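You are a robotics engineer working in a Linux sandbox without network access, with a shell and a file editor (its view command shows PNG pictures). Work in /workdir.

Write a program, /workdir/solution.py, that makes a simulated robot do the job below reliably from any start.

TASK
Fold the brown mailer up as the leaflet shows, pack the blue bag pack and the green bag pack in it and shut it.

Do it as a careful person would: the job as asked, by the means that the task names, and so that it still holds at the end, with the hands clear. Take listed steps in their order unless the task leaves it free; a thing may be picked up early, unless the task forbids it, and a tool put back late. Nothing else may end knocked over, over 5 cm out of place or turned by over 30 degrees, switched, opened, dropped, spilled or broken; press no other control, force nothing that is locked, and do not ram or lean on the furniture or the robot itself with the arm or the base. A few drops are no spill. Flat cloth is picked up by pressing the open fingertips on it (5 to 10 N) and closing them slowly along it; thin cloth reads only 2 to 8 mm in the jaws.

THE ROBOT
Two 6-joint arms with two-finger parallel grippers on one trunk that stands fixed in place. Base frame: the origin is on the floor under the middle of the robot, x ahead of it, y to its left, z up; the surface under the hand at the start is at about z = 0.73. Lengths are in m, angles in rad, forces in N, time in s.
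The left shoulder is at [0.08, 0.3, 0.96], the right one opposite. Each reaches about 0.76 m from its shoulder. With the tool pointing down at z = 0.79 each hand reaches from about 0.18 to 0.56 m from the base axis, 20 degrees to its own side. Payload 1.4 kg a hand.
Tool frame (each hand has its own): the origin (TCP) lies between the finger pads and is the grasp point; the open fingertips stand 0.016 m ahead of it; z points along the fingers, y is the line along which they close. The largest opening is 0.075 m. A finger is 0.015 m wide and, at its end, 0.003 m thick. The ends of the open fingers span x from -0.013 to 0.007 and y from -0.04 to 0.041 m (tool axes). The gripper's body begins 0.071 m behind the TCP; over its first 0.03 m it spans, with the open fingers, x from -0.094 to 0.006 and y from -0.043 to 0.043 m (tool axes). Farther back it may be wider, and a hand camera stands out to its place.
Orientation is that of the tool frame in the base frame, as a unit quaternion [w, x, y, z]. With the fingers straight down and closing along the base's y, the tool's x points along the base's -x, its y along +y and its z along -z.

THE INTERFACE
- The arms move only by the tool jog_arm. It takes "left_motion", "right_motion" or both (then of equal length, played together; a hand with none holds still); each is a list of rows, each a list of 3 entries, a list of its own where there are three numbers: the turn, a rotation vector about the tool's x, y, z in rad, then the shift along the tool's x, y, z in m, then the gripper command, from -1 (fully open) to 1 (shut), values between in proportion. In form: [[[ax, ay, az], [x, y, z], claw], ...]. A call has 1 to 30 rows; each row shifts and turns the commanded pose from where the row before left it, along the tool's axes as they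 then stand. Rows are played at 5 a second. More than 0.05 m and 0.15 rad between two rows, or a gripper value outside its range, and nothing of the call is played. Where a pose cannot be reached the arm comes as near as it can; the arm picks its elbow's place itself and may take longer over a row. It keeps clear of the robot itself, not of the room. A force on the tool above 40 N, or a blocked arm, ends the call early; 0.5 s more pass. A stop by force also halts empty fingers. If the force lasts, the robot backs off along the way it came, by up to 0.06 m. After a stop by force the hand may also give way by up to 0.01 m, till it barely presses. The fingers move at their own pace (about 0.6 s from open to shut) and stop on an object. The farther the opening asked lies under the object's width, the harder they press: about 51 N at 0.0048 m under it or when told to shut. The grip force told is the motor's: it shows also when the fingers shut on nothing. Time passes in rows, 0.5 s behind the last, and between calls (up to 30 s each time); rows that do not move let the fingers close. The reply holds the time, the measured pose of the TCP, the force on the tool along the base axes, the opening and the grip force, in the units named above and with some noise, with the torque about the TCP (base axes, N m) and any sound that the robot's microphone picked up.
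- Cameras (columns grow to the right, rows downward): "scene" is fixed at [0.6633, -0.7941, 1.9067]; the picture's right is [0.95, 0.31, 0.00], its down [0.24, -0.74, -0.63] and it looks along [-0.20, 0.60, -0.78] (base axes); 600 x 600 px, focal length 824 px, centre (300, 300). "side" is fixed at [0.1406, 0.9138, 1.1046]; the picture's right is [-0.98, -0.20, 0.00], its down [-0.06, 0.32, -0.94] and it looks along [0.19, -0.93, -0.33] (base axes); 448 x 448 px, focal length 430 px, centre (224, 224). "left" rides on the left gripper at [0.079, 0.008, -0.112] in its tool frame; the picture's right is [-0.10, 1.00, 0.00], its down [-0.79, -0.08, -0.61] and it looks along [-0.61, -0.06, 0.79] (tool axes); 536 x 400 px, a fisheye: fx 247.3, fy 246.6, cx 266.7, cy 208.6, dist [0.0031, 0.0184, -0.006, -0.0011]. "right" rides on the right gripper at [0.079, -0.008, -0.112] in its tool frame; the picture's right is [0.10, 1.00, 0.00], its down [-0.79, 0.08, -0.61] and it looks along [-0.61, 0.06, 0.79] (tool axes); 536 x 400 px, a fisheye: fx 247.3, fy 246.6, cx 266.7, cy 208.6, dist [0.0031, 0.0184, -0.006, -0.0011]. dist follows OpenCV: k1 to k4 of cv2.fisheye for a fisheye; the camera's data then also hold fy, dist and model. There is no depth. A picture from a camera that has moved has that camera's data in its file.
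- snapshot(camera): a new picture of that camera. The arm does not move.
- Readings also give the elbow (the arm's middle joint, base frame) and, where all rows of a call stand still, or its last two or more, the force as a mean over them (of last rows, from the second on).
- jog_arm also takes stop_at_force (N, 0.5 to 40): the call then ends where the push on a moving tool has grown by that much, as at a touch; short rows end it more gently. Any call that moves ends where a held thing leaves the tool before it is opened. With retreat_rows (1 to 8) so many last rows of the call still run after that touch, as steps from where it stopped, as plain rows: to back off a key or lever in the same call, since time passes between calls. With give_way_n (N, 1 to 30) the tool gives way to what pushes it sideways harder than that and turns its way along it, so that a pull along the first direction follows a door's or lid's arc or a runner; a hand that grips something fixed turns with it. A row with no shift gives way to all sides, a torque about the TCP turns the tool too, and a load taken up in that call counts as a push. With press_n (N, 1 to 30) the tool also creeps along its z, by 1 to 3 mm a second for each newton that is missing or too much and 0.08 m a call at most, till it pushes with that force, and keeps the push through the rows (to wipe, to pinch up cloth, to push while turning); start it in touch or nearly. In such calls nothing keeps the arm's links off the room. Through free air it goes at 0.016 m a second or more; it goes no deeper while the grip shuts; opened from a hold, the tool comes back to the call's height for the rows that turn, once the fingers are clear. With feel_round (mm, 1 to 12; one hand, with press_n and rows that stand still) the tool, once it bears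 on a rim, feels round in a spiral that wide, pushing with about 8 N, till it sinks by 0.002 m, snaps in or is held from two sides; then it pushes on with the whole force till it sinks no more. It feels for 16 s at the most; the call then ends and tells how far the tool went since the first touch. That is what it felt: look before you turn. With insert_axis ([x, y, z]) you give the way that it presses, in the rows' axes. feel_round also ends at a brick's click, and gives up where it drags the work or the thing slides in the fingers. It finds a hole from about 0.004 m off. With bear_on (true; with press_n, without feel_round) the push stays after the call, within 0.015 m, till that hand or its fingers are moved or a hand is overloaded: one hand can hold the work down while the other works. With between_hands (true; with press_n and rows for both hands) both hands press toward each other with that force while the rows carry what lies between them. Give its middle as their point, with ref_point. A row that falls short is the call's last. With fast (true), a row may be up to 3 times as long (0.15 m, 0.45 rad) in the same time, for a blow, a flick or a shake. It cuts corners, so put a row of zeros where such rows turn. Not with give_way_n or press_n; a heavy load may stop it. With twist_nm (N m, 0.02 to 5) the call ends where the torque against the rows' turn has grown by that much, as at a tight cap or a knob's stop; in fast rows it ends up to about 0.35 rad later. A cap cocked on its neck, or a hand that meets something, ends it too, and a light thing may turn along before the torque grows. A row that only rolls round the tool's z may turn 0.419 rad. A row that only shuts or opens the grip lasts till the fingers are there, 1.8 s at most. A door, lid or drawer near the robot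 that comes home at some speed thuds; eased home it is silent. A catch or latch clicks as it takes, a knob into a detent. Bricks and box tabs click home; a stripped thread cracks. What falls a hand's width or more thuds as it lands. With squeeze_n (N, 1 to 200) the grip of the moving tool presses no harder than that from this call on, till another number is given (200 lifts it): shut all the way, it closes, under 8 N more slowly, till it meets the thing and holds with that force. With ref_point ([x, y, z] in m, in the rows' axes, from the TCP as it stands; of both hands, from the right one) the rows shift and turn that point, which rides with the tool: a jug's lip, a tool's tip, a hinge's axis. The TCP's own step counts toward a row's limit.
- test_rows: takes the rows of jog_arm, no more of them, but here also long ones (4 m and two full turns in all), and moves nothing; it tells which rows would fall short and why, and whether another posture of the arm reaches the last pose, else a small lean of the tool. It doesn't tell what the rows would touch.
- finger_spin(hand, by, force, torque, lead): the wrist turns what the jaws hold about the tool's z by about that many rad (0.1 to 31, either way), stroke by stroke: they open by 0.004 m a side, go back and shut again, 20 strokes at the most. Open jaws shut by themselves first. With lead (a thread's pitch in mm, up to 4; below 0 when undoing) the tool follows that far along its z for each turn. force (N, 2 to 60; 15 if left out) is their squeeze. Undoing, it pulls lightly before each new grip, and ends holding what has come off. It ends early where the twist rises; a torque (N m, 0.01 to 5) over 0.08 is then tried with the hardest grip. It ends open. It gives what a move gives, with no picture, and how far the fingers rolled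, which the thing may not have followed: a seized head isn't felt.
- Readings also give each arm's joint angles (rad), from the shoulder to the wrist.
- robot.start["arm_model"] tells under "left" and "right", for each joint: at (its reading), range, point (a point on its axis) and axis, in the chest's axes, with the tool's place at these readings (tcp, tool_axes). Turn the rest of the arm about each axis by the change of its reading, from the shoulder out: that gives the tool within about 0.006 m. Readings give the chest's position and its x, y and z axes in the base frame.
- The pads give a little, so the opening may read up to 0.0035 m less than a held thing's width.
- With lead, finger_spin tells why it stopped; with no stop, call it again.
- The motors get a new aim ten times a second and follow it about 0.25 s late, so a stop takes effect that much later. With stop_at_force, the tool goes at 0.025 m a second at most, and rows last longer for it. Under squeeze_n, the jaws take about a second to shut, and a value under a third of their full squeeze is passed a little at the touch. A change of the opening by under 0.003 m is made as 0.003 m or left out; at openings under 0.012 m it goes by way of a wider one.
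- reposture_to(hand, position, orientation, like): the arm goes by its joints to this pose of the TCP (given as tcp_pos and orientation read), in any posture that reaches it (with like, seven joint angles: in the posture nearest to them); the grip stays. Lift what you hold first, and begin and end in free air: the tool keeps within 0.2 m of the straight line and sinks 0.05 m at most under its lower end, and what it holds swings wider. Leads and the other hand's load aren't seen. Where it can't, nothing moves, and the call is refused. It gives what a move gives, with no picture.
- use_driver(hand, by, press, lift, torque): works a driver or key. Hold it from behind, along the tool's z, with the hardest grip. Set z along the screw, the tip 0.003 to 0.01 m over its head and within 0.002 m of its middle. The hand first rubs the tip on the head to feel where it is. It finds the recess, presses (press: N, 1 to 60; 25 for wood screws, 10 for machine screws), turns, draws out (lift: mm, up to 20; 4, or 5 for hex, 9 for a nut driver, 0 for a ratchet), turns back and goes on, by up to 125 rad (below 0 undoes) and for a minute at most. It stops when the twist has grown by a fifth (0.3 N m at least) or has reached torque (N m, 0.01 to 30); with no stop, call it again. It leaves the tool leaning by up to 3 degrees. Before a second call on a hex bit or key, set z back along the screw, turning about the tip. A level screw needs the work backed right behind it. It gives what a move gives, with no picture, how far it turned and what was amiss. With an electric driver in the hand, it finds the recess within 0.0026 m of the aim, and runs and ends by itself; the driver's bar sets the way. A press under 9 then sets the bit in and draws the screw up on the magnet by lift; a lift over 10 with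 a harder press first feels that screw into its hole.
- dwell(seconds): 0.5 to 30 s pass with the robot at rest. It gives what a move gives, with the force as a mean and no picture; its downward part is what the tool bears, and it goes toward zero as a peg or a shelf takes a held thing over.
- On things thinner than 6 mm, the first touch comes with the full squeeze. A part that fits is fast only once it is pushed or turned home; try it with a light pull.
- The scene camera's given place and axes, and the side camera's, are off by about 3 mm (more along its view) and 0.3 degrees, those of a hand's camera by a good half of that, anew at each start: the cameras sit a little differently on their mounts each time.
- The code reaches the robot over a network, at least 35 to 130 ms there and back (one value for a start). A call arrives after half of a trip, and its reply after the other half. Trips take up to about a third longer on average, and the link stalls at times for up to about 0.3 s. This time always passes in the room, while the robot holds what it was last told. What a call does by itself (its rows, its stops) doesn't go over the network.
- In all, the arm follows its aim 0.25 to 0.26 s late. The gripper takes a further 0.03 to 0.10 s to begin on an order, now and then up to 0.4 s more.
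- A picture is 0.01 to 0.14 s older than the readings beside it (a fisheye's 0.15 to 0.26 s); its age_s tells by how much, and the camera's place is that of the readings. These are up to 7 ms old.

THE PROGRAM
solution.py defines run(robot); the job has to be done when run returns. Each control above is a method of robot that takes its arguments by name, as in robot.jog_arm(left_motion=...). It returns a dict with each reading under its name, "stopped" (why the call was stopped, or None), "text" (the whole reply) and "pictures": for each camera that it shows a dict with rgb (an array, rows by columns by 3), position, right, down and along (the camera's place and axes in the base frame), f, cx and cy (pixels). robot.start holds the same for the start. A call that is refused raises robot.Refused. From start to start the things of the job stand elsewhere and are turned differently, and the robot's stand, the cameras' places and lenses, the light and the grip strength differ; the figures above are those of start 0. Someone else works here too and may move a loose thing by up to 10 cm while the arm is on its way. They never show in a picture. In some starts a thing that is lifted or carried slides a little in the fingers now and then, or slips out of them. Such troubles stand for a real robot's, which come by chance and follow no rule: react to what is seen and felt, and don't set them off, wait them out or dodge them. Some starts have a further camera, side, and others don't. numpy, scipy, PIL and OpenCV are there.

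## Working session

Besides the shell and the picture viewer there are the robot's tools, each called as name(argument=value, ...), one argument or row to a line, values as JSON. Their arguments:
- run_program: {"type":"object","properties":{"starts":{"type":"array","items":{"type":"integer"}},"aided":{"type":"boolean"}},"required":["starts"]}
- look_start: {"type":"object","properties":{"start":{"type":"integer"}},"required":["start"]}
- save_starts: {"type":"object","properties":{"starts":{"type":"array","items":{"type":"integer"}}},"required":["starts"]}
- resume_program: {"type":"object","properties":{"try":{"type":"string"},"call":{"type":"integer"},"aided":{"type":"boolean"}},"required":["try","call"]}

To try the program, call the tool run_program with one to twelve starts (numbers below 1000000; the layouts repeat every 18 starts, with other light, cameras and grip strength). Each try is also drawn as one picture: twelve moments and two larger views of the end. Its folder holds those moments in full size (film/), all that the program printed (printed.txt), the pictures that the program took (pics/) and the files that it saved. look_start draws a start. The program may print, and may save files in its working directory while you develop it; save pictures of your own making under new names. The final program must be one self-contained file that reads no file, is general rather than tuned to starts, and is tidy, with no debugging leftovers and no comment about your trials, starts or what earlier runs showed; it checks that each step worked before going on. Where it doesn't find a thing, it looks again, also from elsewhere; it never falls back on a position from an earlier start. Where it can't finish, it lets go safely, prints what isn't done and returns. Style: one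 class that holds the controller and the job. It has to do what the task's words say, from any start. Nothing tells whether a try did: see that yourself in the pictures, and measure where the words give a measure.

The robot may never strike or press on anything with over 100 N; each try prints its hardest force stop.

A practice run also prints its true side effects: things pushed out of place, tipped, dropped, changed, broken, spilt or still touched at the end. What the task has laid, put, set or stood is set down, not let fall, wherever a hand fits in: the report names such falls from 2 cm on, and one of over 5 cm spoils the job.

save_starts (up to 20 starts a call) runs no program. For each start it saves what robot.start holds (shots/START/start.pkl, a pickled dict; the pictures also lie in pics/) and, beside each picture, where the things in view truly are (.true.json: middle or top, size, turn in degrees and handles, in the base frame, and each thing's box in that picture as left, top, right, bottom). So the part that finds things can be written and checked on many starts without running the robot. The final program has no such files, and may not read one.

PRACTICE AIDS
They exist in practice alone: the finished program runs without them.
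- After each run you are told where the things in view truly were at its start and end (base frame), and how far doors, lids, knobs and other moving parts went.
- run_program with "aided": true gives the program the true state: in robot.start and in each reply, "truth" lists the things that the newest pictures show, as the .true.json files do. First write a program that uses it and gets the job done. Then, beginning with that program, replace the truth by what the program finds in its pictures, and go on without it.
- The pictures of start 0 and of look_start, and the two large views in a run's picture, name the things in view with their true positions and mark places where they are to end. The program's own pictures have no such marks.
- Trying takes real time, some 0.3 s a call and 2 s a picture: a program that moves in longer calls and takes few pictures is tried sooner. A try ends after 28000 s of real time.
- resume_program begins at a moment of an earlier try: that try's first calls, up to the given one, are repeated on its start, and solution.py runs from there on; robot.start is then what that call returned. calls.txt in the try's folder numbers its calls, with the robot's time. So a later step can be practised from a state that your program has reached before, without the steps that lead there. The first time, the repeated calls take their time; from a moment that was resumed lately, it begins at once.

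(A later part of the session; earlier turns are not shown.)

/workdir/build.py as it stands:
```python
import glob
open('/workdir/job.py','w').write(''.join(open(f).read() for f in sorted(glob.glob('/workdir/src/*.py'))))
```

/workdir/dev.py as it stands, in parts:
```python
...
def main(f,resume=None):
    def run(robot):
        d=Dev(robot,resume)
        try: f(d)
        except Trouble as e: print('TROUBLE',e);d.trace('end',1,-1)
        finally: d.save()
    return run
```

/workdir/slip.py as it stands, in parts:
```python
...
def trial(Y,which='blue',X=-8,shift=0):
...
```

resume_program(
  try="085_start52",
  call=255,
  aided=true,
)

```text
start 52: the program ran to its end; ended at 973 s after 119 calls; force stops 0; side effects: none; picture: runs/105_start52/film.png
truly, at the start (base frame, m): brown mailer middle [0.508, -0.143, 0.731], turned 29.0 degrees; blue bag pack middle [0.609, 0.276, 0.738], turned 138.0 degrees; brown mailer inside top [0.506, -0.139, 0.733], turned 29.0 degrees; green bag pack middle [0.58, -0.358, 0.738], turned -87.0 degrees; brown mailer left inner wall middle [0.344, -0.235, 0.731], turned to -0.0 degrees (shut 90.0, open 0.0); brown mailer left front ear middle [0.449, -0.27, 0.731], turned to -0.0 degrees (shut 90.0, open 0.0); brown mailer left wall top middle [0.372, -0.219, 0.731], turned to -0.0 degrees (shut 90.0, open 0.0); brown mailer left outer wall middle [0.401, -0.203, 0.731], turned to -0.0 degrees (shut 90.0, open 0.0); brown mailer tuck flap middle [0.389, 0.07, 0.731], turned to -0.0 degrees (shut 90.0, open 0.0)
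truly, at the end (base frame, m): brown mailer middle [0.534, 0.055, 0.731], turned -35.0 degrees; blue bag pack middle [0.535, 0.056, 0.741], turned 145.0 degrees; brown mailer inside top [0.536, 0.059, 0.733], turned -35.0 degrees; green bag pack middle [0.437, -0.474, 0.738], turned -179.0 degrees; brown mailer left lid wing middle [0.481, 0.161, 0.843], turned to -1.3 degrees (shut 90.0, open 0.0); brown mailer left wall top middle [0.46, 0.107, 0.791], turned to 80.5 degrees (shut 90.0, open 0.0); brown mailer left outer wall middle [0.457, 0.109, 0.761], turned to 89.6 degrees (shut 90.0, open 0.0); brown mailer left inner wall middle [0.463, 0.105, 0.763], turned to 98.7 degrees (shut 90.0, open 0.0); brown mailer tuck flap middle [0.567, 0.103, 0.921], turned to 0.0 degrees (shut 90.0, open 0.0); brown mailer lid middle [0.566, 0.101, 0.843], turned to -0.6 degrees (shut 90.0, open 0.0); brown mailer back wall middle [0.565, 0.1, 0.761], turned to 89.3 degrees (shut 90.0, open 0.0)
truly, parts that move: brown mailer left inner wall turns from 90 (shut) to 0 (open) degrees: -0 at the start, -0 to 98.7 on the way, 98.7 at the end; brown mailer left front ear turns from 90 (shut) to 0 (open) degrees: -0 at the start, -0 to -0 on the way, -0 at the end; brown mailer left wall top turns from 90 (shut) to 0 (open) degrees: -0 at the start, -0 to 80.5 on the way, 80.5 at the end; brown mailer left outer wall turns from 90 (shut) to 0 (open) degrees: -0 at the start, -0 to 89.6 on the way, 89.6 at the end; brown mailer tuck flap turns from 90 (shut) to 0 (open) degrees: -0 at the start, -0 to -0 on the way, 0 at the end; brown mailer front wall turns from 90 (shut) to 0 (open) degrees: 90.4 at the start, 90.1 to 90.4 on the way, 90.1 at the end; brown mailer right inner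 wall turns from 90 (shut) to 0 (open) degrees: 97.8 at the start, 97.8 to 97.8 on the way, 97.8 at the end; brown mailer right wall top turns from 90 (shut) to 0 (open) degrees: 81.4 at the start, 81.4 to 81.4 on the way, 81.4 at the end
[273] near blue [433.5 475.5   0. ] 0.76 err [-2.5  5.5 -1. ]
[275] near blue [431.  477.5   0. ] 0.68 err [-5.   7.5 -1. ]
  [283] fallen blue [-6.1 46.6 44. ] yaw 0 tilt 36 
MARK fallen 283 t=805.0
Setback: let go on purpose.
[283] WITHDRAW let go on purpose
  [307] pinched blue [-6.9 46.  44. ] yaw 0 tilt 36 
[307] pinched l[-6.8 85.9 66.9] F[0.6 0.9 3.4] w54.0 | [535  54  56] z-0 t0 
  [313] cleared blue [201.9 204.9  12. ] yaw -1 tilt 4 
[313] cleared l[199.7 257.2   8.2] F[-3.6  3.2  2.9] w54.0 | [535  54  56] z-0 t0 
[317] inside blue [475.4   1.6 163.9] 0.22 [-80.6  15.5] err [-1.6 25.6 18.9]
[334] pack blue [476. 340. 144.] 0.80 err [-1.  4. -1.]
[336] near blue [475.  343.5 146. ] 0.73 err [-2.   7.5  1. ]
[338] near blue [475.5 341.  144. ] 0.63 err [-1.5  5.  -1. ]
[341] aside l[-32.4 546.1   1.3] F[ 0.4 -0.2  3.7] w54.0 | [466 -76   0] z-0 t0 
[343] laid blue [431.5 473.5   0. ] 0.73 err [-5.5  6.5  0. ]
[356] near blue [433.5 472.5   0. ] 0.74 err [-3.5  5.5  0. ]
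[358] near blue [431.  471.5   0. ] 0.65 err [-6.   4.5  0. ]
[362] above l[ -9.  -11.1  82.6] F[-0.4  7.5 -1. ] w53.7 | [533  53  56] z-0 t0 
[366] inside blue [533.8  60.9 145.5] 0.86 [ 2.8 -0.5] err [-1.2  4.9  0.5]
  [374] end blue [ 1.4 -0.2 11. ] yaw 0 tilt 0
```

```bash
cd /workdir && cat > solution.py <<'E'
import sys; sys.path.insert(0,'/workdir')
from slip import *
run=main(trial(92,'blue',-8,0),('085_start52','roll_side1'))
E
```

```text
(no output)
```

resume_program(
  try="085_start52",
  call=255,
  aided=true,
)

```text
start 52: the program ran to its end; ended at 963 s after 113 calls; force stops 0; side effects: none; picture: runs/106_start52/film.png
truly, at the start (base frame, m): brown mailer middle [0.508, -0.143, 0.731], turned 29.0 degrees; blue bag pack middle [0.609, 0.276, 0.738], turned 138.0 degrees; brown mailer inside top [0.506, -0.139, 0.733], turned 29.0 degrees; green bag pack middle [0.58, -0.358, 0.738], turned -87.0 degrees; brown mailer left inner wall middle [0.344, -0.235, 0.731], turned to -0.0 degrees (shut 90.0, open 0.0); brown mailer left front ear middle [0.449, -0.27, 0.731], turned to -0.0 degrees (shut 90.0, open 0.0); brown mailer left wall top middle [0.372, -0.219, 0.731], turned to -0.0 degrees (shut 90.0, open 0.0); brown mailer left outer wall middle [0.401, -0.203, 0.731], turned to -0.0 degrees (shut 90.0, open 0.0); brown mailer tuck flap middle [0.389, 0.07, 0.731], turned to -0.0 degrees (shut 90.0, open 0.0)
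truly, at the end (base frame, m): brown mailer middle [0.533, 0.056, 0.731], turned -35.0 degrees; blue bag pack middle [0.532, 0.057, 0.741], turned 145.0 degrees; brown mailer inside top [0.536, 0.059, 0.733], turned -35.0 degrees; green bag pack middle [0.437, -0.474, 0.738], turned -179.0 degrees; brown mailer left lid wing middle [0.481, 0.162, 0.843], turned to -1.3 degrees (shut 90.0, open 0.0); brown mailer left wall top middle [0.459, 0.107, 0.791], turned to 80.8 degrees (shut 90.0, open 0.0); brown mailer left outer wall middle [0.456, 0.109, 0.761], turned to 89.6 degrees (shut 90.0, open 0.0); brown mailer left inner wall middle [0.462, 0.105, 0.763], turned to 98.5 degrees (shut 90.0, open 0.0); brown mailer tuck flap middle [0.567, 0.105, 0.921], turned to 0.0 degrees (shut 90.0, open 0.0); brown mailer lid middle [0.566, 0.103, 0.843], turned to -1.2 degrees (shut 90.0, open 0.0); brown mailer back wall middle [0.564, 0.101, 0.761], turned to 89.0 degrees (shut 90.0, open 0.0); brown mailer front wall middle [0.502, 0.011, 0.761], turned to 89.7 degrees (shut 90.0, open 0.0)
truly, parts that move: brown mailer left inner wall turns from 90 (shut) to 0 (open) degrees: -0 at the start, -0 to 98.7 on the way, 98.5 at the end; brown mailer left front ear turns from 90 (shut) to 0 (open) degrees: -0 at the start, -0 to -0 on the way, -0 at the end; brown mailer left wall top turns from 90 (shut) to 0 (open) degrees: -0 at the start, -0 to 80.8 on the way, 80.8 at the end; brown mailer left outer wall turns from 90 (shut) to 0 (open) degrees: -0 at the start, -0 to 89.6 on the way, 89.6 at the end; brown mailer tuck flap turns from 90 (shut) to 0 (open) degrees: -0 at the start, -0 to -0 on the way, 0 at the end; brown mailer front wall turns from 90 (shut) to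 0 (open) degrees: 90.4 at the start, 89.7 to 90.4 on the way, 89.7 at the end; brown mailer right inner wall turns from 90 (shut) to 0 (open) degrees: 97.8 at the start, 97.8 to 97.8 on the way, 97.8 at the end; brown mailer right wall top turns from 90 (shut) to 0 (open) degrees: 81.4 at the start, 81.4 to 81.4 on the way, 81.4 at the end
[273] near blue [433.5 475.5   0. ] 0.75 err [-2.5  5.5 -1. ]
[275] near blue [432.5 477.5   0. ] 0.70 err [-3.5  7.5 -1. ]
  [283] fallen blue [ -5.6 119.2  48. ] yaw 0 tilt 46 
MARK fallen 283 t=801.2
Setback: let go on purpose.
[283] WITHDRAW let go on purpose
  [308] pinched blue [-12.5 165.2   8. ] yaw 1 tilt 0 
[308] pinched l[-5.  87.2 66.5] F[-0.1  0.4  1.4] w0.0 | [558  46  56] z-0 t0 
[311] inside blue [497.6  -6.4 165. ] 0.21 [-80.2  17. ] err [83.6 45.6 18. ]
[328] pack blue [412. 132. 150.] 0.77 err [-2.  4.  3.]
[330] near blue [409.5 132.5 146. ] 0.71 err [-4.5  4.5 -1. ]
[332] near blue [410.  134.5 148. ] 0.57 err [-4.   6.5  1. ]
[335] aside l[-35.1 546.2   3.3] F[-1.1 -1.1  5.3] w54.0 | [463 -77   0] z-0 t0 
[337] laid blue [422.5 472.    0. ] 0.74 err [-6.5  6.   0. ]
[350] near blue [424.5 471.    0. ] 0.74 err [-4.5  5.   0. ]
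[352] near blue [423.5 471.5   0. ] 0.68 err [-5.5  5.5  0. ]
[356] above l[-5.6  0.6 79.8] F[-0.3  7.3 -0.4] w54.0 | [533  55  56] z-0 t0 
[360] inside blue [531.3  61.  145.6] 0.86 [-0.2  1.1] err [-0.7  4.   0.6]
  [368] end blue [ 0.2  1.4 11. ] yaw 0 tilt 0
```

```bash
cd /workdir && cat > solution.py <<'E'
import sys; sys.path.insert(0,'/workdir')
from slip import *
run=main(trial(22,'blue',-14,-22),('085_start52','roll_side1'))
E
```

```text
(no output)
```

resume_program(
  try="085_start52",
  call=255,
  aided=true,
)

```text
start 52: the program ran to its end; ended at 884 s after 83 calls; force stops 0; side effects: pack blue was dropped, not set down; blue bag pack was let fall 6 cm into its place; picture: runs/107_start52/film.png
truly, at the start (base frame, m): brown mailer middle [0.508, -0.143, 0.731], turned 29.0 degrees; blue bag pack middle [0.609, 0.276, 0.738], turned 138.0 degrees; brown mailer inside top [0.506, -0.139, 0.733], turned 29.0 degrees; green bag pack middle [0.58, -0.358, 0.738], turned -87.0 degrees; brown mailer left inner wall middle [0.344, -0.235, 0.731], turned to -0.0 degrees (shut 90.0, open 0.0); brown mailer left front ear middle [0.449, -0.27, 0.731], turned to -0.0 degrees (shut 90.0, open 0.0); brown mailer left wall top middle [0.372, -0.219, 0.731], turned to -0.0 degrees (shut 90.0, open 0.0); brown mailer left outer wall middle [0.401, -0.203, 0.731], turned to -0.0 degrees (shut 90.0, open 0.0); brown mailer tuck flap middle [0.389, 0.07, 0.731], turned to -0.0 degrees (shut 90.0, open 0.0)
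truly, at the end (base frame, m): brown mailer middle [0.535, 0.052, 0.731], turned -36.0 degrees; blue bag pack middle [0.533, 0.044, 0.741], turned 144.0 degrees; brown mailer inside top [0.537, 0.055, 0.733], turned -36.0 degrees; green bag pack middle [0.437, -0.474, 0.738], turned -179.0 degrees; brown mailer left lid wing middle [0.483, 0.158, 0.843], turned to -1.3 degrees (shut 90.0, open 0.0); brown mailer left wall top middle [0.461, 0.105, 0.791], turned to 80.5 degrees (shut 90.0, open 0.0); brown mailer left outer wall middle [0.459, 0.107, 0.761], turned to 89.6 degrees (shut 90.0, open 0.0); brown mailer left inner wall middle [0.464, 0.102, 0.763], turned to 98.7 degrees (shut 90.0, open 0.0); brown mailer tuck flap middle [0.568, 0.1, 0.921], turned to 0.0 degrees (shut 90.0, open 0.0); brown mailer lid middle [0.567, 0.098, 0.843], turned to -1.0 degrees (shut 90.0, open 0.0); brown mailer back wall middle [0.566, 0.096, 0.761], turned to 89.4 degrees (shut 90.0, open 0.0)
truly, parts that move: brown mailer left inner wall turns from 90 (shut) to 0 (open) degrees: -0 at the start, -0 to 98.7 on the way, 98.7 at the end; brown mailer left front ear turns from 90 (shut) to 0 (open) degrees: -0 at the start, -0 to -0 on the way, -0 at the end; brown mailer left wall top turns from 90 (shut) to 0 (open) degrees: -0 at the start, -0 to 80.5 on the way, 80.5 at the end; brown mailer left outer wall turns from 90 (shut) to 0 (open) degrees: -0 at the start, -0 to 89.6 on the way, 89.6 at the end; brown mailer tuck flap turns from 90 (shut) to 0 (open) degrees: -0 at the start, -0 to -0 on the way, 0 at the end; brown mailer front wall turns from 90 (shut) to 0 (open) degrees: 90.4 at the start, 90.3 to 90.4 on the way, 90.3 at the end; brown mailer right inner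 wall turns from 90 (shut) to 0 (open) degrees: 97.8 at the start, 97.8 to 97.8 on the way, 97.8 at the end; brown mailer right wall top turns from 90 (shut) to 0 (open) degrees: 81.4 at the start, 81.4 to 81.4 on the way, 81.4 at the end
[273] near blue [432.  475.5   0. ] 0.74 err [-4.   5.5 -1. ]
[275] near blue [429.5 477.5   0. ] 0.66 err [-6.5  7.5 -1. ]
  [284] displaced blue [-24.2  19.8  11. ] yaw 0 tilt 0 
[284] displaced l[-36.2  24.3  22.7] F[ 2.7 -6.2  3.1] w0.0 | [532  49  56] z-0 t0 
  [288] fallen blue [-24.2  19.8  11. ] yaw 0 tilt 0 
MARK fallen 288 t=811.6
Setback: let go on purpose.
[288] WITHDRAW let go on purpose
  [312] pinched blue [-24.7  20.4  11. ] yaw 0 tilt 0 
[312] pinched l[-8.1 88.1 66.8] F[-0.2  1.7  0.9] w0.0 | [533  52  54] z-0 t0 
[315] inside blue [499.9  50.2 144.4] 0.87 [-23.7  21.1] err [-2.1  6.2  0.4]
[317] inside blue [499.9  50.2 144.4] 0.87 [-23.7  21.1] err [-2.1  6.2  0.4]
  [321] shoved blue [-7.6 -3.1 11. ] yaw 0 tilt 0 
[321] shoved l[ 2.5 -9.6 21.9] F[-2.5  8.9  4.1] w0.0 | [535  52  54] z-0 t0 
[330] inside blue [531.2  48.5 144.3] 0.87 [-7.5 -4.2] err [-1.8  4.5  0.3]
  [338] end blue [-7.6 -3.1 11. ] yaw 0 tilt 0
```

```bash
cd /workdir && python final.py && cp final_solution.py solution.py && cp final_solution.py old/final_v2.py && rm -rf old/src_v2 && cp -r src old/src_v2 && diff old/final_v1.py solution.py; grep -n "open(\|import \|truth\|pickle" solution.py
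```

```text
never called {'run', '__init__'}
undefined set()
unused globals set()
1591 lines, longest 124
957c957
<         if any(np.hypot(*(goal - other)[:2]) < 130 for other in self.packs.values()):
---
>         if any(np.hypot(*(goal - at)[:2]) < 130 for other, at in self.packs.items() if other != name):
1168c1168
<     def turn_box(self, hand, y, turn):
---
>     def turn_box(self, hand, y, turn, ahead=440):
1170c1170,1171
<         if self.holder or (np.abs(self.place - (440, hand * y, hand * turn)) > (25, 50, 12)).any():
---
>         goal = max(ahead, self.depth), hand * y, hand * turn
>         if self.holder or (np.abs(self.place - goal) > (25, 50, 12)).any():
1172c1173
<             self.carry(48, 90, (440, hand * y, hand * turn), lift=2)
---
>             self.carry(48, 90, goal, lift=2)
1284,1287c1285,1294
<     def stow_pack(self, name, level):
<         """Lay a pack lengthwise in the middle of the mailer, on `level` packs that are in it already."""
<         hand = LEFT if self.packs[name][1] > 0 else RIGHT
<         top, turn = 20 + 17 * level, (0, 0, -20)
---
>     def inside(self, x, y, z, width=None, **more):
>         """A leg of the packing hand, with its jaws across the mailer."""
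>         return self.leg((x, y, z), (-90, 0, -20), width, **more)
> 
>     def face_packer(self, name):
>         """Stand the mailer for the hand on a pack's side, so far out that the way round the lid stays over the table."""
>         hand, out = LEFT if self.packs[name][1] > 0 else RIGHT, np.clip(self.limit - 700, 0, 95)
>         self.turn_box(hand, 40 + out / 6, 50 + out / 20, 440 + out)
>         self.mirror = hand
>         return hand
1289,1290c1296,1297
<         def inside(x, y, z, width=None, **more):
<             return self.leg((x, y, z), (-90, 0, turn[2]), width, **more)
---
>     def reach_in(self, hand):
>         self.go({hand: [dict(self.inside(-40, 200, 130, 61), swing=True), self.inside(-8, 82, 125)]})
1292,1300c1299,1301
<         def locate():
<             self.go({hand: inside(-10, 0, 90, 61)}, rest=4)
<             place, score = self.search_pack(name, self.picture(NAME[hand]), self.place + [0, 0, 90], top)
<             offset = self.frame()[0].T @ [*(place - self.place)[:2], top]
<             return offset if score > 0.55 and (np.abs(offset[:2]) < (35, 45)).all() else None
< 
<         def lay(y):
<             self.go({hand: [inside(-4, y, top + 5, pace=10), inside(-4, y, top - 11, pace=8)]}, rest=2)
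<             self.go({hand: [inside(-4, y, top - 11, 61, rows=4), inside(-4, y, 50, pace=8)]}, squeeze_n=200)
---
>     def reach_out(self, hand):
>         self.go({hand: self.inside(-40, 200, 130)})
>         self.look()
1302,1317c1303,1333
<         self.turn_box(hand, 40, 50)
<         self.mirror, offset = hand, None
<         if self.attempt:
<             self.go({hand: dict(inside(-40, 200, 130), swing=True)})
<             offset = locate()
<             self.go({hand: inside(-40, 200, 130)})
<         if offset is None:
<             point, turn, middle = self.grip_pack(name, hand,
<                                                  self.find_pack(name, hand) if self.attempt else self.packs[name])
<             self.go({hand: [self.spot(point + [0, 0, 20], turn), inside(150, 230, 40),
<                             inside(-8, 210, 80), inside(-8, middle, 80)]})
<             if self.read_width(hand) < 45:
<                 raise Trouble(f'the {name} pack has slipped from the jaws')
<             lay(middle)
<         for _ in range(4):
<             offset = locate()
---
>     def locate_pack(self, name, hand, top):
>         """X and Y of a pack that lies flat in the mailer, or None."""
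>         self.go({hand: self.inside(-10, 0, 90, 61)}, rest=4, squeeze_n=200)
>         place, score = self.search_pack(name, self.picture(NAME[hand]), self.place + [0, 0, 90], top)
>         offset = (self.frame()[0].T @ [*(place - self.place)[:2], 0])[:2]
>         return offset if score > 0.55 and (np.abs(offset) < (35, 45)).all() else None
> 
>     def clear_rim(self, hand):
>         """Feel for a pack that leans on the side wall, and lay it flat on the table."""
>         self.go({hand: [self.inside(-8, 82, 112, 70), self.inside(-8, 82, 72, pace=7)]}, rest=1)
>         self.go({hand: self.inside(-8, 82, 72, 0, rows=7)}, squeeze_n=10)
>         self.go({hand: self.inside(-8, 82, 142, pace=12)})
>         if self.read_width(hand) > 45:
>             self.go({hand: [self.inside(-8, 82, 165), self.inside(-8, 220, 165), self.inside(60, 230, 100),
>                             self.inside(200, 260, 8, pace=8)]}, rest=2)
>             self.go({hand: [self.inside(200, 260, 8, 75, rows=4), self.inside(200, 260, 130)]}, squeeze_n=200)
>             self.reach_in(hand)
> 
>     def slide_pack(self, hand, x, y, top):
>         """Slide a pack toward the mailer's middle with the shut fingertips on it; on bare card it lags behind them."""
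>         start, lead = np.array([np.clip(x, -22, 2), y, top]), 1.5 if top < 30 else 0.9
>         end = np.clip(start - lead * np.array([x + 2, y, 0]), (-30, -30, top), (4, 30, top))
>         push = 2 * (end - start) / (np.linalg.norm(end - start) + 1) - [0, 0, 4]
>         self.go({hand: [self.inside(*start + [0, 0, 45], 0, rows=5), self.inside(*start, pace=7),
>                         self.inside(*start, push=(0, 0, -4), rows=3), self.inside(*end, push=push, pace=5)]}, rest=2)
>         self.go({hand: [self.inside(*end, rows=2), self.inside(-10, 0, 90)]})
> 
>     def centre_pack(self, name, hand, top):
>         """Check that a pack lies flat in the mailer's middle, and slide it there if it does not."""
>         for _ in range(6):
>             offset = self.locate_pack(name, hand, top)
1320,1328c1336,1340
<             if abs(offset[1]) < 8:
<                 self.go({hand: inside(-40, 200, 130)})
<                 self.look()
<                 return
<             x, y = np.clip(offset[0], -12, 8), offset[1]
<             self.go({hand: [inside(x, y, 55, 65), inside(x, y, top - 11, pace=7)]}, rest=1)
<             self.go({hand: inside(x, y, top - 11, 0, rows=7)}, squeeze_n=10)
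<             self.go({hand: inside(x, y, top + 5, pace=8)})
<             lay(0)
---
>             if (np.abs(offset) < (12, 9)).all():
>                 return self.reach_out(hand)
>             self.slide_pack(hand, *offset, top)
>             self.reach_out(hand)
>             self.reach_in(hand)
1329a1342,1367
> 
>     def check_pack(self, name, hand):
>         if self.read_width(hand) < 45:
>             raise Trouble(f'the {name} pack has slipped from the jaws')
> 
>     def stow_pack(self, name, level):
>         """Lay a pack lengthwise in the middle of the mailer, on `level` packs that are in it already."""
>         top, hand = 20 + 17 * level, self.face_packer(name)
>         if self.attempt:
>             self.reach_in(hand)
>             self.clear_rim(hand)
>             if self.locate_pack(name, hand, top) is not None:
>                 return self.centre_pack(name, hand, top)
>             self.reach_out(hand)
>             self.turn_box(hand, -70, 0)
>             self.move_pack_aside(name, hand)
>             self.park(LEFT, RIGHT)
>             hand = self.face_packer(name)
>         point, turn, middle = self.grip_pack(name, hand, self.packs[name])
>         self.go({hand: [self.spot(point + [0, 0, 20], turn), self.inside(150, 230, 40),
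>                         self.inside(-8, 210, 80), self.inside(-8, middle, 80)]})
>         self.check_pack(name, hand)
>         self.go({hand: [self.inside(-4, middle, top + 5, pace=10), self.inside(-4, middle, top - 11, pace=8)]}, rest=2)
>         self.check_pack(name, hand)
>         self.go({hand: [self.inside(-4, middle, top - 11, 61, rows=4), self.inside(-4, middle, 50, pace=8)]}, squeeze_n=200)
>         self.centre_pack(name, hand, top)
7:import re
8:from contextlib import suppress
9:from types import SimpleNamespace
11:import cv2
12:import numpy as np
```

run_program(
  starts=[76,77,78,79,80,81,82,83,84,85,86,87],
)

```text
start 76: the program ran to its end; ended at 1213 s after 421 calls; force stops 0; side effects: none; picture: runs/108_start76/film.png
truly, at the start (base frame, m): brown mailer middle [0.333, -0.014, 0.731], turned -70.0 degrees; blue bag pack middle [0.328, 0.343, 0.738], turned 163.0 degrees; brown mailer inside top [0.337, -0.012, 0.733], turned -70.0 degrees; green bag pack middle [0.518, -0.204, 0.738], turned 70.0 degrees; brown mailer left inner wall middle [0.268, 0.163, 0.731], turned to 0.0 degrees (shut 90.0, open 0.0); brown mailer left back ear middle [0.37, 0.121, 0.731], turned to 0.0 degrees (shut 90.0, open 0.0); brown mailer left wall top middle [0.279, 0.132, 0.731], turned to 0.0 degrees (shut 90.0, open 0.0); brown mailer left outer wall middle [0.29, 0.101, 0.731], turned to -0.0 degrees (shut 90.0, open 0.0); brown mailer left lid wing middle [0.453, 0.141, 0.731], turned to 0.0 degrees (shut 90.0, open 0.0); brown mailer left front ear middle [0.216, 0.064, 0.731], turned to -0.0 degrees (shut 90.0, open 0.0); brown mailer back wall middle [0.411, 0.015, 0.731], turned to -0.0 degrees (shut 90.0, open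 0.0); brown mailer lid middle [0.488, 0.044, 0.731], turned to -0.0 degrees (shut 90.0, open 0.0); brown mailer tuck flap middle [0.561, 0.071, 0.731], turned to -0.0 degrees (shut 90.0, open 0.0); brown mailer front wall middle [0.255, -0.043, 0.731], turned to 0.0 degrees (shut 90.0, open 0.0); brown mailer right inner wall middle [0.398, -0.19, 0.731], turned to 0.0 degrees (shut 90.0, open 0.0); brown mailer right back ear middle [0.449, -0.092, 0.731], turned to 0.0 degrees (shut 90.0, open 0.0)
truly, at the end (base frame, m): brown mailer middle [0.448, -0.087, 0.731], turned 14.0 degrees; blue bag pack middle [0.448, -0.088, 0.741], turned -167.0 degrees; brown mailer inside top [0.447, -0.083, 0.733], turned 14.0 degrees; green bag pack middle [0.453, -0.083, 0.758], turned -166.0 degrees; brown mailer left front ear middle [0.368, -0.138, 0.76], turned to 89.5 degrees (shut 90.0, open 0.0); brown mailer left wall top middle [0.361, -0.109, 0.791], turned to 80.6 degrees (shut 90.0, open 0.0); brown mailer left outer wall middle [0.357, -0.109, 0.761], turned to 89.6 degrees (shut 90.0, open 0.0); brown mailer left inner wall middle [0.364, -0.108, 0.763], turned to 98.6 degrees (shut 90.0, open 0.0); brown mailer left lid wing middle [0.373, -0.105, 0.767], turned to 103.2 degrees (shut 90.0, open 0.0); brown mailer front wall middle [0.461, -0.14, 0.761], turned to 89.4 degrees (shut 90.0, open 0.0); brown mailer tuck flap middle [0.46, -0.137, 0.76], turned to 88.1 degrees (shut 90.0, open 0.0); brown mailer left back ear middle [0.354, -0.08, 0.759], turned to 89.5 degrees (shut 90.0, open 0.0); brown mailer lid middle [0.448, -0.087, 0.788], turned to 91.5 degrees (shut 90.0, open 0.0); brown mailer back wall middle [0.435, -0.035, 0.761], turned to 91.0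 degrees (shut 90.0, open 0.0); brown mailer right front ear middle [0.543, -0.096, 0.76], turned to 89.5 degrees (shut 90.0, open 0.0); brown mailer right lid wing middle [0.523, -0.068, 0.767], turned to 103.3 degrees (shut 90.0, open 0.0)
truly, parts that move: brown mailer left inner wall turns from 90 (shut) to 0 (open) degrees: 0 at the start, 0 to 108.5 on the way, 98.6 at the end; brown mailer left back ear turns from 90 (shut) to 0 (open) degrees: 0 at the start, -26.7 to 149.3 on the way, 89.5 at the end; brown mailer left wall top turns from 90 (shut) to 0 (open) degrees: 0 at the start, 0 to 96.6 on the way, 80.6 at the end; brown mailer left outer wall turns from 90 (shut) to 0 (open) degrees: -0 at the start, -0 to 90.4 on the way, 89.6 at the end; brown mailer left lid wing turns from 90 (shut) to 0 (open) degrees: 0 at the start, -7.1 to 172 on the way, 103.2 at the end; brown mailer left front ear turns from 90 (shut) to 0 (open) degrees: -0 at the start, -20.9 to 141.8 on the way, 89.5 at the end; brown mailer back wall turns from 90 (shut) to 0 (open) degrees: -0 at the start, -0.1 to 148.6 on the way, 91 at the end; brown mailer lid turns from 90 (shut) to 0 (open) degrees: -0 at the start, -4.2 to 91.5 on the way, 91.5 at the end
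The mailer is folded, packed and shut.

start 77: the program ran to its end; ended at 1192 s after 415 calls; force stops 1, the hardest at 40 N; side effects: none; picture: runs/108_start77/film.png
truly, at the start (base frame, m): brown mailer middle [0.353, 0.128, 0.731], turned 142.0 degrees; blue bag pack middle [0.431, 0.421, 0.738], turned 2.0 degrees; brown mailer inside top [0.35, 0.125, 0.733], turned 142.0 degrees; green bag pack middle [0.402, -0.294, 0.738], turned 122.0 degrees; brown mailer right front ear middle [0.315, 0.263, 0.731], turned to -0.0 degrees (shut 90.0, open 0.0); brown mailer right outer wall middle [0.256, 0.204, 0.731], turned to -0.0 degrees (shut 90.0, open 0.0); brown mailer front wall middle [0.404, 0.193, 0.731], turned to 0.0 degrees (shut 90.0, open 0.0); brown mailer right wall top middle [0.231, 0.225, 0.731], turned to -0.0 degrees (shut 90.0, open 0.0); brown mailer right inner wall middle [0.205, 0.245, 0.731], turned to -0.0 degrees (shut 90.0, open 0.0); brown mailer right back ear middle [0.213, 0.134, 0.731], turned to 0.0 degrees (shut 90.0, open 0.0); brown mailer left front ear middle [0.493, 0.122, 0.731], turned to -0.0 degrees (shut 90.0, open 0.0); brown mailer back wall middle [0.301, 0.063, 0.731], turned to -0.0 degrees (shut 90.0, open 0.0); brown mailer left outer wall middle [0.449, 0.052, 0.731], turned to -0.0 degrees (shut 90.0, open 0.0); brown mailer right lid wing middle [0.169, 0.062, 0.731], turned to -0.0 degrees (shut 90.0, open 0.0); brown mailer left wall top middle [0.475, 0.031, 0.731], turned to 0.0 degrees (shut 90.0, open 0.0); brown mailer left back ear middle [0.391, -0.007, 0.731], turned to 0.0 degrees (shut 90.0, open 0.0)
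truly, at the end (base frame, m): brown mailer middle [0.441, -0.091, 0.731], turned 14.0 degrees; blue bag pack middle [0.442, -0.094, 0.741], turned 14.0 degrees; brown mailer inside top [0.44, -0.088, 0.733], turned 14.0 degrees; green bag pack middle [0.443, -0.092, 0.758], turned 15.0 degrees; brown mailer left front ear middle [0.361, -0.143, 0.76], turned to 89.5 degrees (shut 90.0, open 0.0); brown mailer left wall top middle [0.354, -0.113, 0.791], turned to 81.3 degrees (shut 90.0, open 0.0); brown mailer left outer wall middle [0.351, -0.114, 0.761], turned to 89.6 degrees (shut 90.0, open 0.0); brown mailer left inner wall middle [0.357, -0.113, 0.763], turned to 97.9 degrees (shut 90.0, open 0.0); brown mailer left lid wing middle [0.366, -0.109, 0.767], turned to 103.2 degrees (shut 90.0, open 0.0); brown mailer front wall middle [0.455, -0.144, 0.761], turned to 89.4 degrees (shut 90.0, open 0.0); brown mailer tuck flap middle [0.454, -0.141, 0.76], turned to 88.1 degrees (shut 90.0, open 0.0); brown mailer left back ear middle [0.347, -0.085, 0.759], turned to 89.5 degrees (shut 90.0, open 0.0); brown mailer lid middle [0.441, -0.091, 0.788], turned to 91.5 degrees (shut 90.0, open 0.0); brown mailer right front ear middle [0.536, -0.099, 0.76], turned to 89.5 degrees (shut 90.0, open 0.0); brown mailer back wall middle [0.428, -0.04, 0.761], turned to 91.1 degrees (shut 90.0, open 0.0); brown mailer right wall top middle [0.529, -0.069, 0.791], turned to 81.1 degrees (shut 90.0, open 0.0)
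truly, parts that move: brown mailer right front ear turns from 90 (shut) to 0 (open) degrees: -0 at the start, -19.8 to 150 on the way, 89.5 at the end; brown mailer right outer wall turns from 90 (shut) to 0 (open) degrees: -0 at the start, -0 to 90.4 on the way, 89.6 at the end; brown mailer front wall turns from 90 (shut) to 0 (open) degrees: 0 at the start, 0 to 145.1 on the way, 89.4 at the end; brown mailer right wall top turns from 90 (shut) to 0 (open) degrees: -0 at the start, -0 to 95.4 on the way, 81.1 at the end; brown mailer right inner wall turns from 90 (shut) to 0 (open) degrees: -0 at the start, -0 to 113.4 on the way, 98.2 at the end; brown mailer right back ear turns from 90 (shut) to 0 (open) degrees: 0 at the start, -24.3 to 148.8 on the way, 89.5 at the end; brown mailer left front ear turns from 90 (shut) to 0 (open) degrees: -0 at the start, -19.8 to 147.3 on the way, 89.5 at the end; brown mailer back wall turns from 90 (shut) to 0 (open) degrees: -0 at the start, -0 to 148.1 on the way, 91.1 at the end
Setback: stopped in row 19 (right hand): the force on the tool passed its limit at 40 N (the readings are from after the stop).
The mailer is folded, packed and shut.

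start 78: the program ran to its end; ended at 1188 s after 407 calls; force stops 0; side effects: none; picture: runs/108_start78/film.png
truly, at the start (base frame, m): brown mailer middle [0.421, -0.064, 0.731], turned -150.0 degrees; blue bag pack middle [0.547, 0.271, 0.738], turned -121.0 degrees; brown mailer inside top [0.423, -0.068, 0.733], turned -150.0 degrees; green bag pack middle [0.423, -0.384, 0.738], turned -179.0 degrees; brown mailer right back ear middle [0.364, -0.192, 0.731], turned to 0.0 degrees (shut 90.0, open 0.0); brown mailer right wall top middle [0.286, -0.142, 0.731], turned to 0.0 degrees (shut 90.0, open 0.0); brown mailer right outer wall middle [0.315, -0.126, 0.731], turned to -0.0 degrees (shut 90.0, open 0.0); brown mailer right inner wall middle [0.258, -0.159, 0.731], turned to 0.0 degrees (shut 90.0, open 0.0); brown mailer right lid wing middle [0.415, -0.26, 0.731], turned to 0.0 degrees (shut 90.0, open 0.0); brown mailer back wall middle [0.463, -0.137, 0.731], turned to -0.0 degrees (shut 90.0, open 0.0); brown mailer right front ear middle [0.282, -0.05, 0.731], turned to -0.0 degrees (shut 90.0, open 0.0); brown mailer lid middle [0.504, -0.207, 0.731], turned to -0.0 degrees (shut 90.0, open 0.0); brown mailer tuck flap middle [0.544, -0.275, 0.731], turned to -0.0 degrees (shut 90.0, open 0.0); brown mailer front wall middle [0.379, 0.008, 0.731], turned to 0.0 degrees (shut 90.0, open 0.0); brown mailer left back ear middle [0.561, -0.078, 0.731], turned to 0.0 degrees (shut 90.0, open 0.0); brown mailer left lid wing middle [0.594, -0.156, 0.731], turned to 0.0 degrees (shut 90.0, open 0.0)
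truly, at the end (base frame, m): brown mailer middle [0.445, -0.079, 0.731], turned 12.0 degrees; blue bag pack middle [0.439, -0.08, 0.741], turned -170.0 degrees; brown mailer inside top [0.444, -0.075, 0.733], turned 12.0 degrees; green bag pack middle [0.446, -0.078, 0.758], turned 13.0 degrees; brown mailer left front ear middle [0.363, -0.128, 0.76], turned to 89.5 degrees (shut 90.0, open 0.0); brown mailer left wall top middle [0.356, -0.098, 0.791], turned to 80.6 degrees (shut 90.0, open 0.0); brown mailer left outer wall middle [0.353, -0.098, 0.761], turned to 89.6 degrees (shut 90.0, open 0.0); brown mailer front wall middle [0.456, -0.132, 0.761], turned to 89.4 degrees (shut 90.0, open 0.0); brown mailer left inner wall middle [0.36, -0.097, 0.763], turned to 98.6 degrees (shut 90.0, open 0.0); brown mailer left lid wing middle [0.369, -0.094, 0.767], turned to 103.2 degrees (shut 90.0, open 0.0); brown mailer tuck flap middle [0.455, -0.129, 0.76], turned to 88.1 degrees (shut 90.0, open 0.0); brown mailer left back ear middle [0.35, -0.069, 0.759], turned to 89.5 degrees (shut 90.0, open 0.0); brown mailer lid middle [0.444, -0.078, 0.788], turned to 91.5 degrees (shut 90.0, open 0.0); brown mailer right front ear middle [0.539, -0.09, 0.76], turned to 89.5 degrees (shut 90.0, open 0.0); brown mailer back wall middle [0.433, -0.026, 0.761], turned to 91.0 degrees (shut 90.0, open 0.0); brown mailer right wall top middle [0.533, -0.06, 0.791], turned to 81.2 degrees (shut 90.0, open 0.0)
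truly, parts that move: brown mailer right back ear turns from 90 (shut) to 0 (open) degrees: 0 at the start, -27.2 to 149.4 on the way, 89.5 at the end; brown mailer right wall top turns from 90 (shut) to 0 (open) degrees: 0 at the start, 0 to 95.8 on the way, 81.2 at the end; brown mailer right outer wall turns from 90 (shut) to 0 (open) degrees: -0 at the start, -0 to 90.4 on the way, 89.6 at the end; brown mailer right inner wall turns from 90 (shut) to 0 (open) degrees: 0 at the start, 0 to 108.3 on the way, 98 at the end; brown mailer right lid wing turns from 90 (shut) to 0 (open) degrees: 0 at the start, -3.9 to 172 on the way, 103.2 at the end; brown mailer back wall turns from 90 (shut) to 0 (open) degrees: -0 at the start, -0 to 148.8 on the way, 91 at the end; brown mailer right front ear turns from 90 (shut) to 0 (open) degrees: -0 at the start, -22.4 to 144.8 on the way, 89.5 at the end; brown mailer lid turns from 90 (shut) to 0 (open) degrees: -0 at the start, -5.4 to 91.5 on the way, 91.5 at the end
The mailer is folded, packed and shut.

start 79: the program ran to its end; ended at 1184 s after 401 calls; force stops 0; side effects: none; picture: runs/108_start79/film.png
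truly, at the start (base frame, m): brown mailer middle [0.428, -0.045, 0.731], turned -76.0 degrees; blue bag pack middle [0.487, 0.255, 0.738], turned 167.0 degrees; brown mailer inside top [0.431, -0.044, 0.733], turned -76.0 degrees; green bag pack middle [0.616, -0.266, 0.738], turned 96.0 degrees; brown mailer left inner wall middle [0.383, 0.138, 0.731], turned to 0.0 degrees (shut 90.0, open 0.0); brown mailer left wall top middle [0.39, 0.107, 0.731], turned to 0.0 degrees (shut 90.0, open 0.0); brown mailer left outer wall middle [0.398, 0.075, 0.731], turned to -0.0 degrees (shut 90.0, open 0.0); brown mailer left back ear middle [0.48, 0.085, 0.731], turned to 0.0 degrees (shut 90.0, open 0.0); brown mailer left front ear middle [0.321, 0.046, 0.731], turned to -0.0 degrees (shut 90.0, open 0.0); brown mailer left lid wing middle [0.564, 0.095, 0.731], turned to 0.0 degrees (shut 90.0, open 0.0); brown mailer back wall middle [0.509, -0.025, 0.731], turned to -0.0 degrees (shut 90.0, open 0.0); brown mailer front wall middle [0.347, -0.065, 0.731], turned to 0.0 degrees (shut 90.0, open 0.0); brown mailer lid middle [0.588, -0.005, 0.731], turned to -0.0 degrees (shut 90.0, open 0.0); brown mailer tuck flap middle [0.664, 0.013, 0.731], turned to -0.0 degrees (shut 90.0, open 0.0); brown mailer right back ear middle [0.534, -0.136, 0.731], turned to 0.0 degrees (shut 90.0, open 0.0); brown mailer right outer wall middle [0.457, -0.164, 0.731], turned to -0.0 degrees (shut 90.0, open 0.0)
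truly, at the end (base frame, m): brown mailer middle [0.446, -0.077, 0.731], turned 15.0 degrees; blue bag pack middle [0.442, -0.078, 0.741], turned -164.0 degrees; brown mailer inside top [0.445, -0.073, 0.733], turned 15.0 degrees; green bag pack middle [0.452, -0.073, 0.758], turned 16.0 degrees; brown mailer left front ear middle [0.367, -0.131, 0.76], turned to 89.5 degrees (shut 90.0, open 0.0); brown mailer left wall top middle [0.359, -0.101, 0.791], turned to 80.9 degrees (shut 90.0, open 0.0); brown mailer left outer wall middle [0.356, -0.102, 0.761], turned to 89.6 degrees (shut 90.0, open 0.0); brown mailer left inner wall middle [0.363, -0.1, 0.763], turned to 98.4 degrees (shut 90.0, open 0.0); brown mailer left lid wing middle [0.372, -0.097, 0.767], turned to 103.2 degrees (shut 90.0, open 0.0); brown mailer front wall middle [0.461, -0.13, 0.761], turned to 89.3 degrees (shut 90.0, open 0.0); brown mailer tuck flap middle [0.46, -0.127, 0.76], turned to 88.1 degrees (shut 90.0, open 0.0); brown mailer left back ear middle [0.351, -0.073, 0.759], turned to 89.5 degrees (shut 90.0, open 0.0); brown mailer lid middle [0.446, -0.077, 0.788], turned to 91.5 degrees (shut 90.0, open 0.0); brown mailer back wall middle [0.432, -0.026, 0.761], turned to 91.1 degrees (shut 90.0, open 0.0); brown mailer right front ear middle [0.541, -0.083, 0.76], turned to 89.5 degrees (shut 90.0, open 0.0); brown mailer right lid wing middle [0.52, -0.056, 0.767], turned to 103.2 degrees (shut 90.0, open 0.0)
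truly, parts that move: brown mailer left inner wall turns from 90 (shut) to 0 (open) degrees: 0 at the start, 0 to 106.9 on the way, 98.4 at the end; brown mailer left wall top turns from 90 (shut) to 0 (open) degrees: 0 at the start, 0 to 95.5 on the way, 80.9 at the end; brown mailer left outer wall turns from 90 (shut) to 0 (open) degrees: -0 at the start, -0 to 90.4 on the way, 89.6 at the end; brown mailer left back ear turns from 90 (shut) to 0 (open) degrees: 0 at the start, -25.4 to 149.8 on the way, 89.5 at the end; brown mailer left front ear turns from 90 (shut) to 0 (open) degrees: -0 at the start, -20.8 to 145.7 on the way, 89.5 at the end; brown mailer left lid wing turns from 90 (shut) to 0 (open) degrees: 0 at the start, -2.9 to 172 on the way, 103.2 at the end; brown mailer back wall turns from 90 (shut) to 0 (open) degrees: -0 at the start, -0.1 to 148.1 on the way, 91.1 at the end; brown mailer front wall turns from 90 (shut) to 0 (open) degrees: 0 at the start, 0 to 145.5 on the way, 89.3 at the end
The mailer is folded, packed and shut.

start 80: the program ran to its end; ended at 1161 s after 408 calls; force stops 0; side effects: none; picture: runs/108_start80/film.png
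truly, at the start (base frame, m): brown mailer middle [0.447, 0.058, 0.731], turned -141.0 degrees; blue bag pack middle [0.526, 0.361, 0.738], turned -81.0 degrees; brown mailer inside top [0.45, 0.055, 0.733], turned -141.0 degrees; green bag pack middle [0.437, -0.307, 0.738], turned 57.0 degrees; brown mailer right inner wall middle [0.3, -0.06, 0.731], turned to 0.0 degrees (shut 90.0, open 0.0); brown mailer right wall top middle [0.325, -0.039, 0.731], turned to 0.0 degrees (shut 90.0, open 0.0); brown mailer right outer wall middle [0.351, -0.019, 0.731], turned to -0.0 degrees (shut 90.0, open 0.0); brown mailer right back ear middle [0.41, -0.077, 0.731], turned to 0.0 degrees (shut 90.0, open 0.0); brown mailer right front ear middle [0.307, 0.051, 0.731], turned to -0.0 degrees (shut 90.0, open 0.0); brown mailer front wall middle [0.395, 0.123, 0.731], turned to 0.0 degrees (shut 90.0, open 0.0); brown mailer right lid wing middle [0.47, -0.136, 0.731], turned to 0.0 degrees (shut 90.0, open 0.0); brown mailer back wall middle [0.499, -0.007, 0.731], turned to -0.0 degrees (shut 90.0, open 0.0); brown mailer left front ear middle [0.485, 0.193, 0.731], turned to -0.0 degrees (shut 90.0, open 0.0); brown mailer lid middle [0.55, -0.071, 0.731], turned to -0.0 degrees (shut 90.0, open 0.0); brown mailer left outer wall middle [0.543, 0.135, 0.731], turned to -0.0 degrees (shut 90.0, open 0.0); brown mailer tuck flap middle [0.599, -0.132, 0.731], turned to -0.0 degrees (shut 90.0, open 0.0)
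truly, at the end (base frame, m): brown mailer middle [0.44, -0.072, 0.731], turned 13.0 degrees; blue bag pack middle [0.434, -0.074, 0.741], turned -168.0 degrees; brown mailer inside top [0.439, -0.068, 0.733], turned 13.0 degrees; green bag pack middle [0.444, -0.069, 0.758], turned -168.0 degrees; brown mailer left front ear middle [0.359, -0.123, 0.76], turned to 89.5 degrees (shut 90.0, open 0.0); brown mailer left wall top middle [0.352, -0.093, 0.791], turned to 81.2 degrees (shut 90.0, open 0.0); brown mailer left outer wall middle [0.349, -0.094, 0.761], turned to 89.6 degrees (shut 90.0, open 0.0); brown mailer left inner wall middle [0.355, -0.092, 0.763], turned to 98.0 degrees (shut 90.0, open 0.0); brown mailer left lid wing middle [0.364, -0.089, 0.767], turned to 103.2 degrees (shut 90.0, open 0.0); brown mailer front wall middle [0.452, -0.125, 0.761], turned to 89.4 degrees (shut 90.0, open 0.0); brown mailer tuck flap middle [0.451, -0.122, 0.76], turned to 88.1 degrees (shut 90.0, open 0.0); brown mailer left back ear middle [0.345, -0.064, 0.759], turned to 89.5 degrees (shut 90.0, open 0.0); brown mailer lid middle [0.439, -0.072, 0.788], turned to 91.5 degrees (shut 90.0, open 0.0); brown mailer right front ear middle [0.534, -0.081, 0.76], turned to 89.5 degrees (shut 90.0, open 0.0); brown mailer back wall middle [0.427, -0.02, 0.761], turned to 91.0 degrees (shut 90.0, open 0.0); brown mailer right wall top middle [0.527, -0.052, 0.791], turned to 81.3 degrees (shut 90.0, open 0.0)
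truly, parts that move: brown mailer right inner wall turns from 90 (shut) to 0 (open) degrees: 0 at the start, 0 to 105.6 on the way, 97.9 at the end; brown mailer right wall top turns from 90 (shut) to 0 (open) degrees: 0 at the start, 0 to 98.3 on the way, 81.3 at the end; brown mailer right outer wall turns from 90 (shut) to 0 (open) degrees: -0 at the start, -0 to 90.4 on the way, 89.6 at the end; brown mailer right back ear turns from 90 (shut) to 0 (open) degrees: 0 at the start, -26.7 to 146.1 on the way, 89.5 at the end; brown mailer right front ear turns from 90 (shut) to 0 (open) degrees: -0 at the start, -20 to 147.3 on the way, 89.5 at the end; brown mailer front wall turns from 90 (shut) to 0 (open) degrees: 0 at the start, 0 to 145.2 on the way, 89.4 at the end; brown mailer right lid wing turns from 90 (shut) to 0 (open) degrees: 0 at the start, -10.5 to 172 on the way, 103.2 at the end; brown mailer back wall turns from 90 (shut) to 0 (open) degrees: -0 at the start, -0 to 148.8 on the way, 91 at the end
The mailer is folded, packed and shut.

start 81: the program ran to its end; ended at 1232 s after 438 calls; force stops 0; side effects: none; picture: runs/108_start81/film.png
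truly, at the start (base frame, m): brown mailer middle [0.533, -0.047, 0.731], turned 47.0 degrees; blue bag pack middle [0.489, 0.256, 0.738], turned -22.0 degrees; brown mailer inside top [0.53, -0.045, 0.733], turned 47.0 degrees; green bag pack middle [0.354, -0.359, 0.738], turned 30.0 degrees; brown mailer left inner wall middle [0.406, -0.186, 0.731], turned to 0.0 degrees (shut 90.0, open 0.0); brown mailer left back ear middle [0.396, -0.076, 0.731], turned to 0.0 degrees (shut 90.0, open 0.0); brown mailer left wall top middle [0.427, -0.162, 0.731], turned to 0.0 degrees (shut 90.0, open 0.0); brown mailer left lid wing middle [0.341, -0.011, 0.731], turned to 0.0 degrees (shut 90.0, open 0.0); brown mailer left outer wall middle [0.45, -0.138, 0.731], turned to -0.0 degrees (shut 90.0, open 0.0); brown mailer left front ear middle [0.516, -0.187, 0.731], turned to -0.0 degrees (shut 90.0, open 0.0); brown mailer back wall middle [0.471, 0.009, 0.731], turned to -0.0 degrees (shut 90.0, open 0.0); brown mailer lid middle [0.411, 0.065, 0.731], turned to -0.0 degrees (shut 90.0, open 0.0); brown mailer tuck flap middle [0.354, 0.117, 0.731], turned to -0.0 degrees (shut 90.0, open 0.0); brown mailer front wall middle [0.594, -0.104, 0.731], turned to 0.0 degrees (shut 90.0, open 0.0); brown mailer right lid wing middle [0.481, 0.141, 0.731], turned to 0.0 degrees (shut 90.0, open 0.0); brown mailer right back ear middle [0.549, 0.092, 0.731], turned to 0.0 degrees (shut 90.0, open 0.0)
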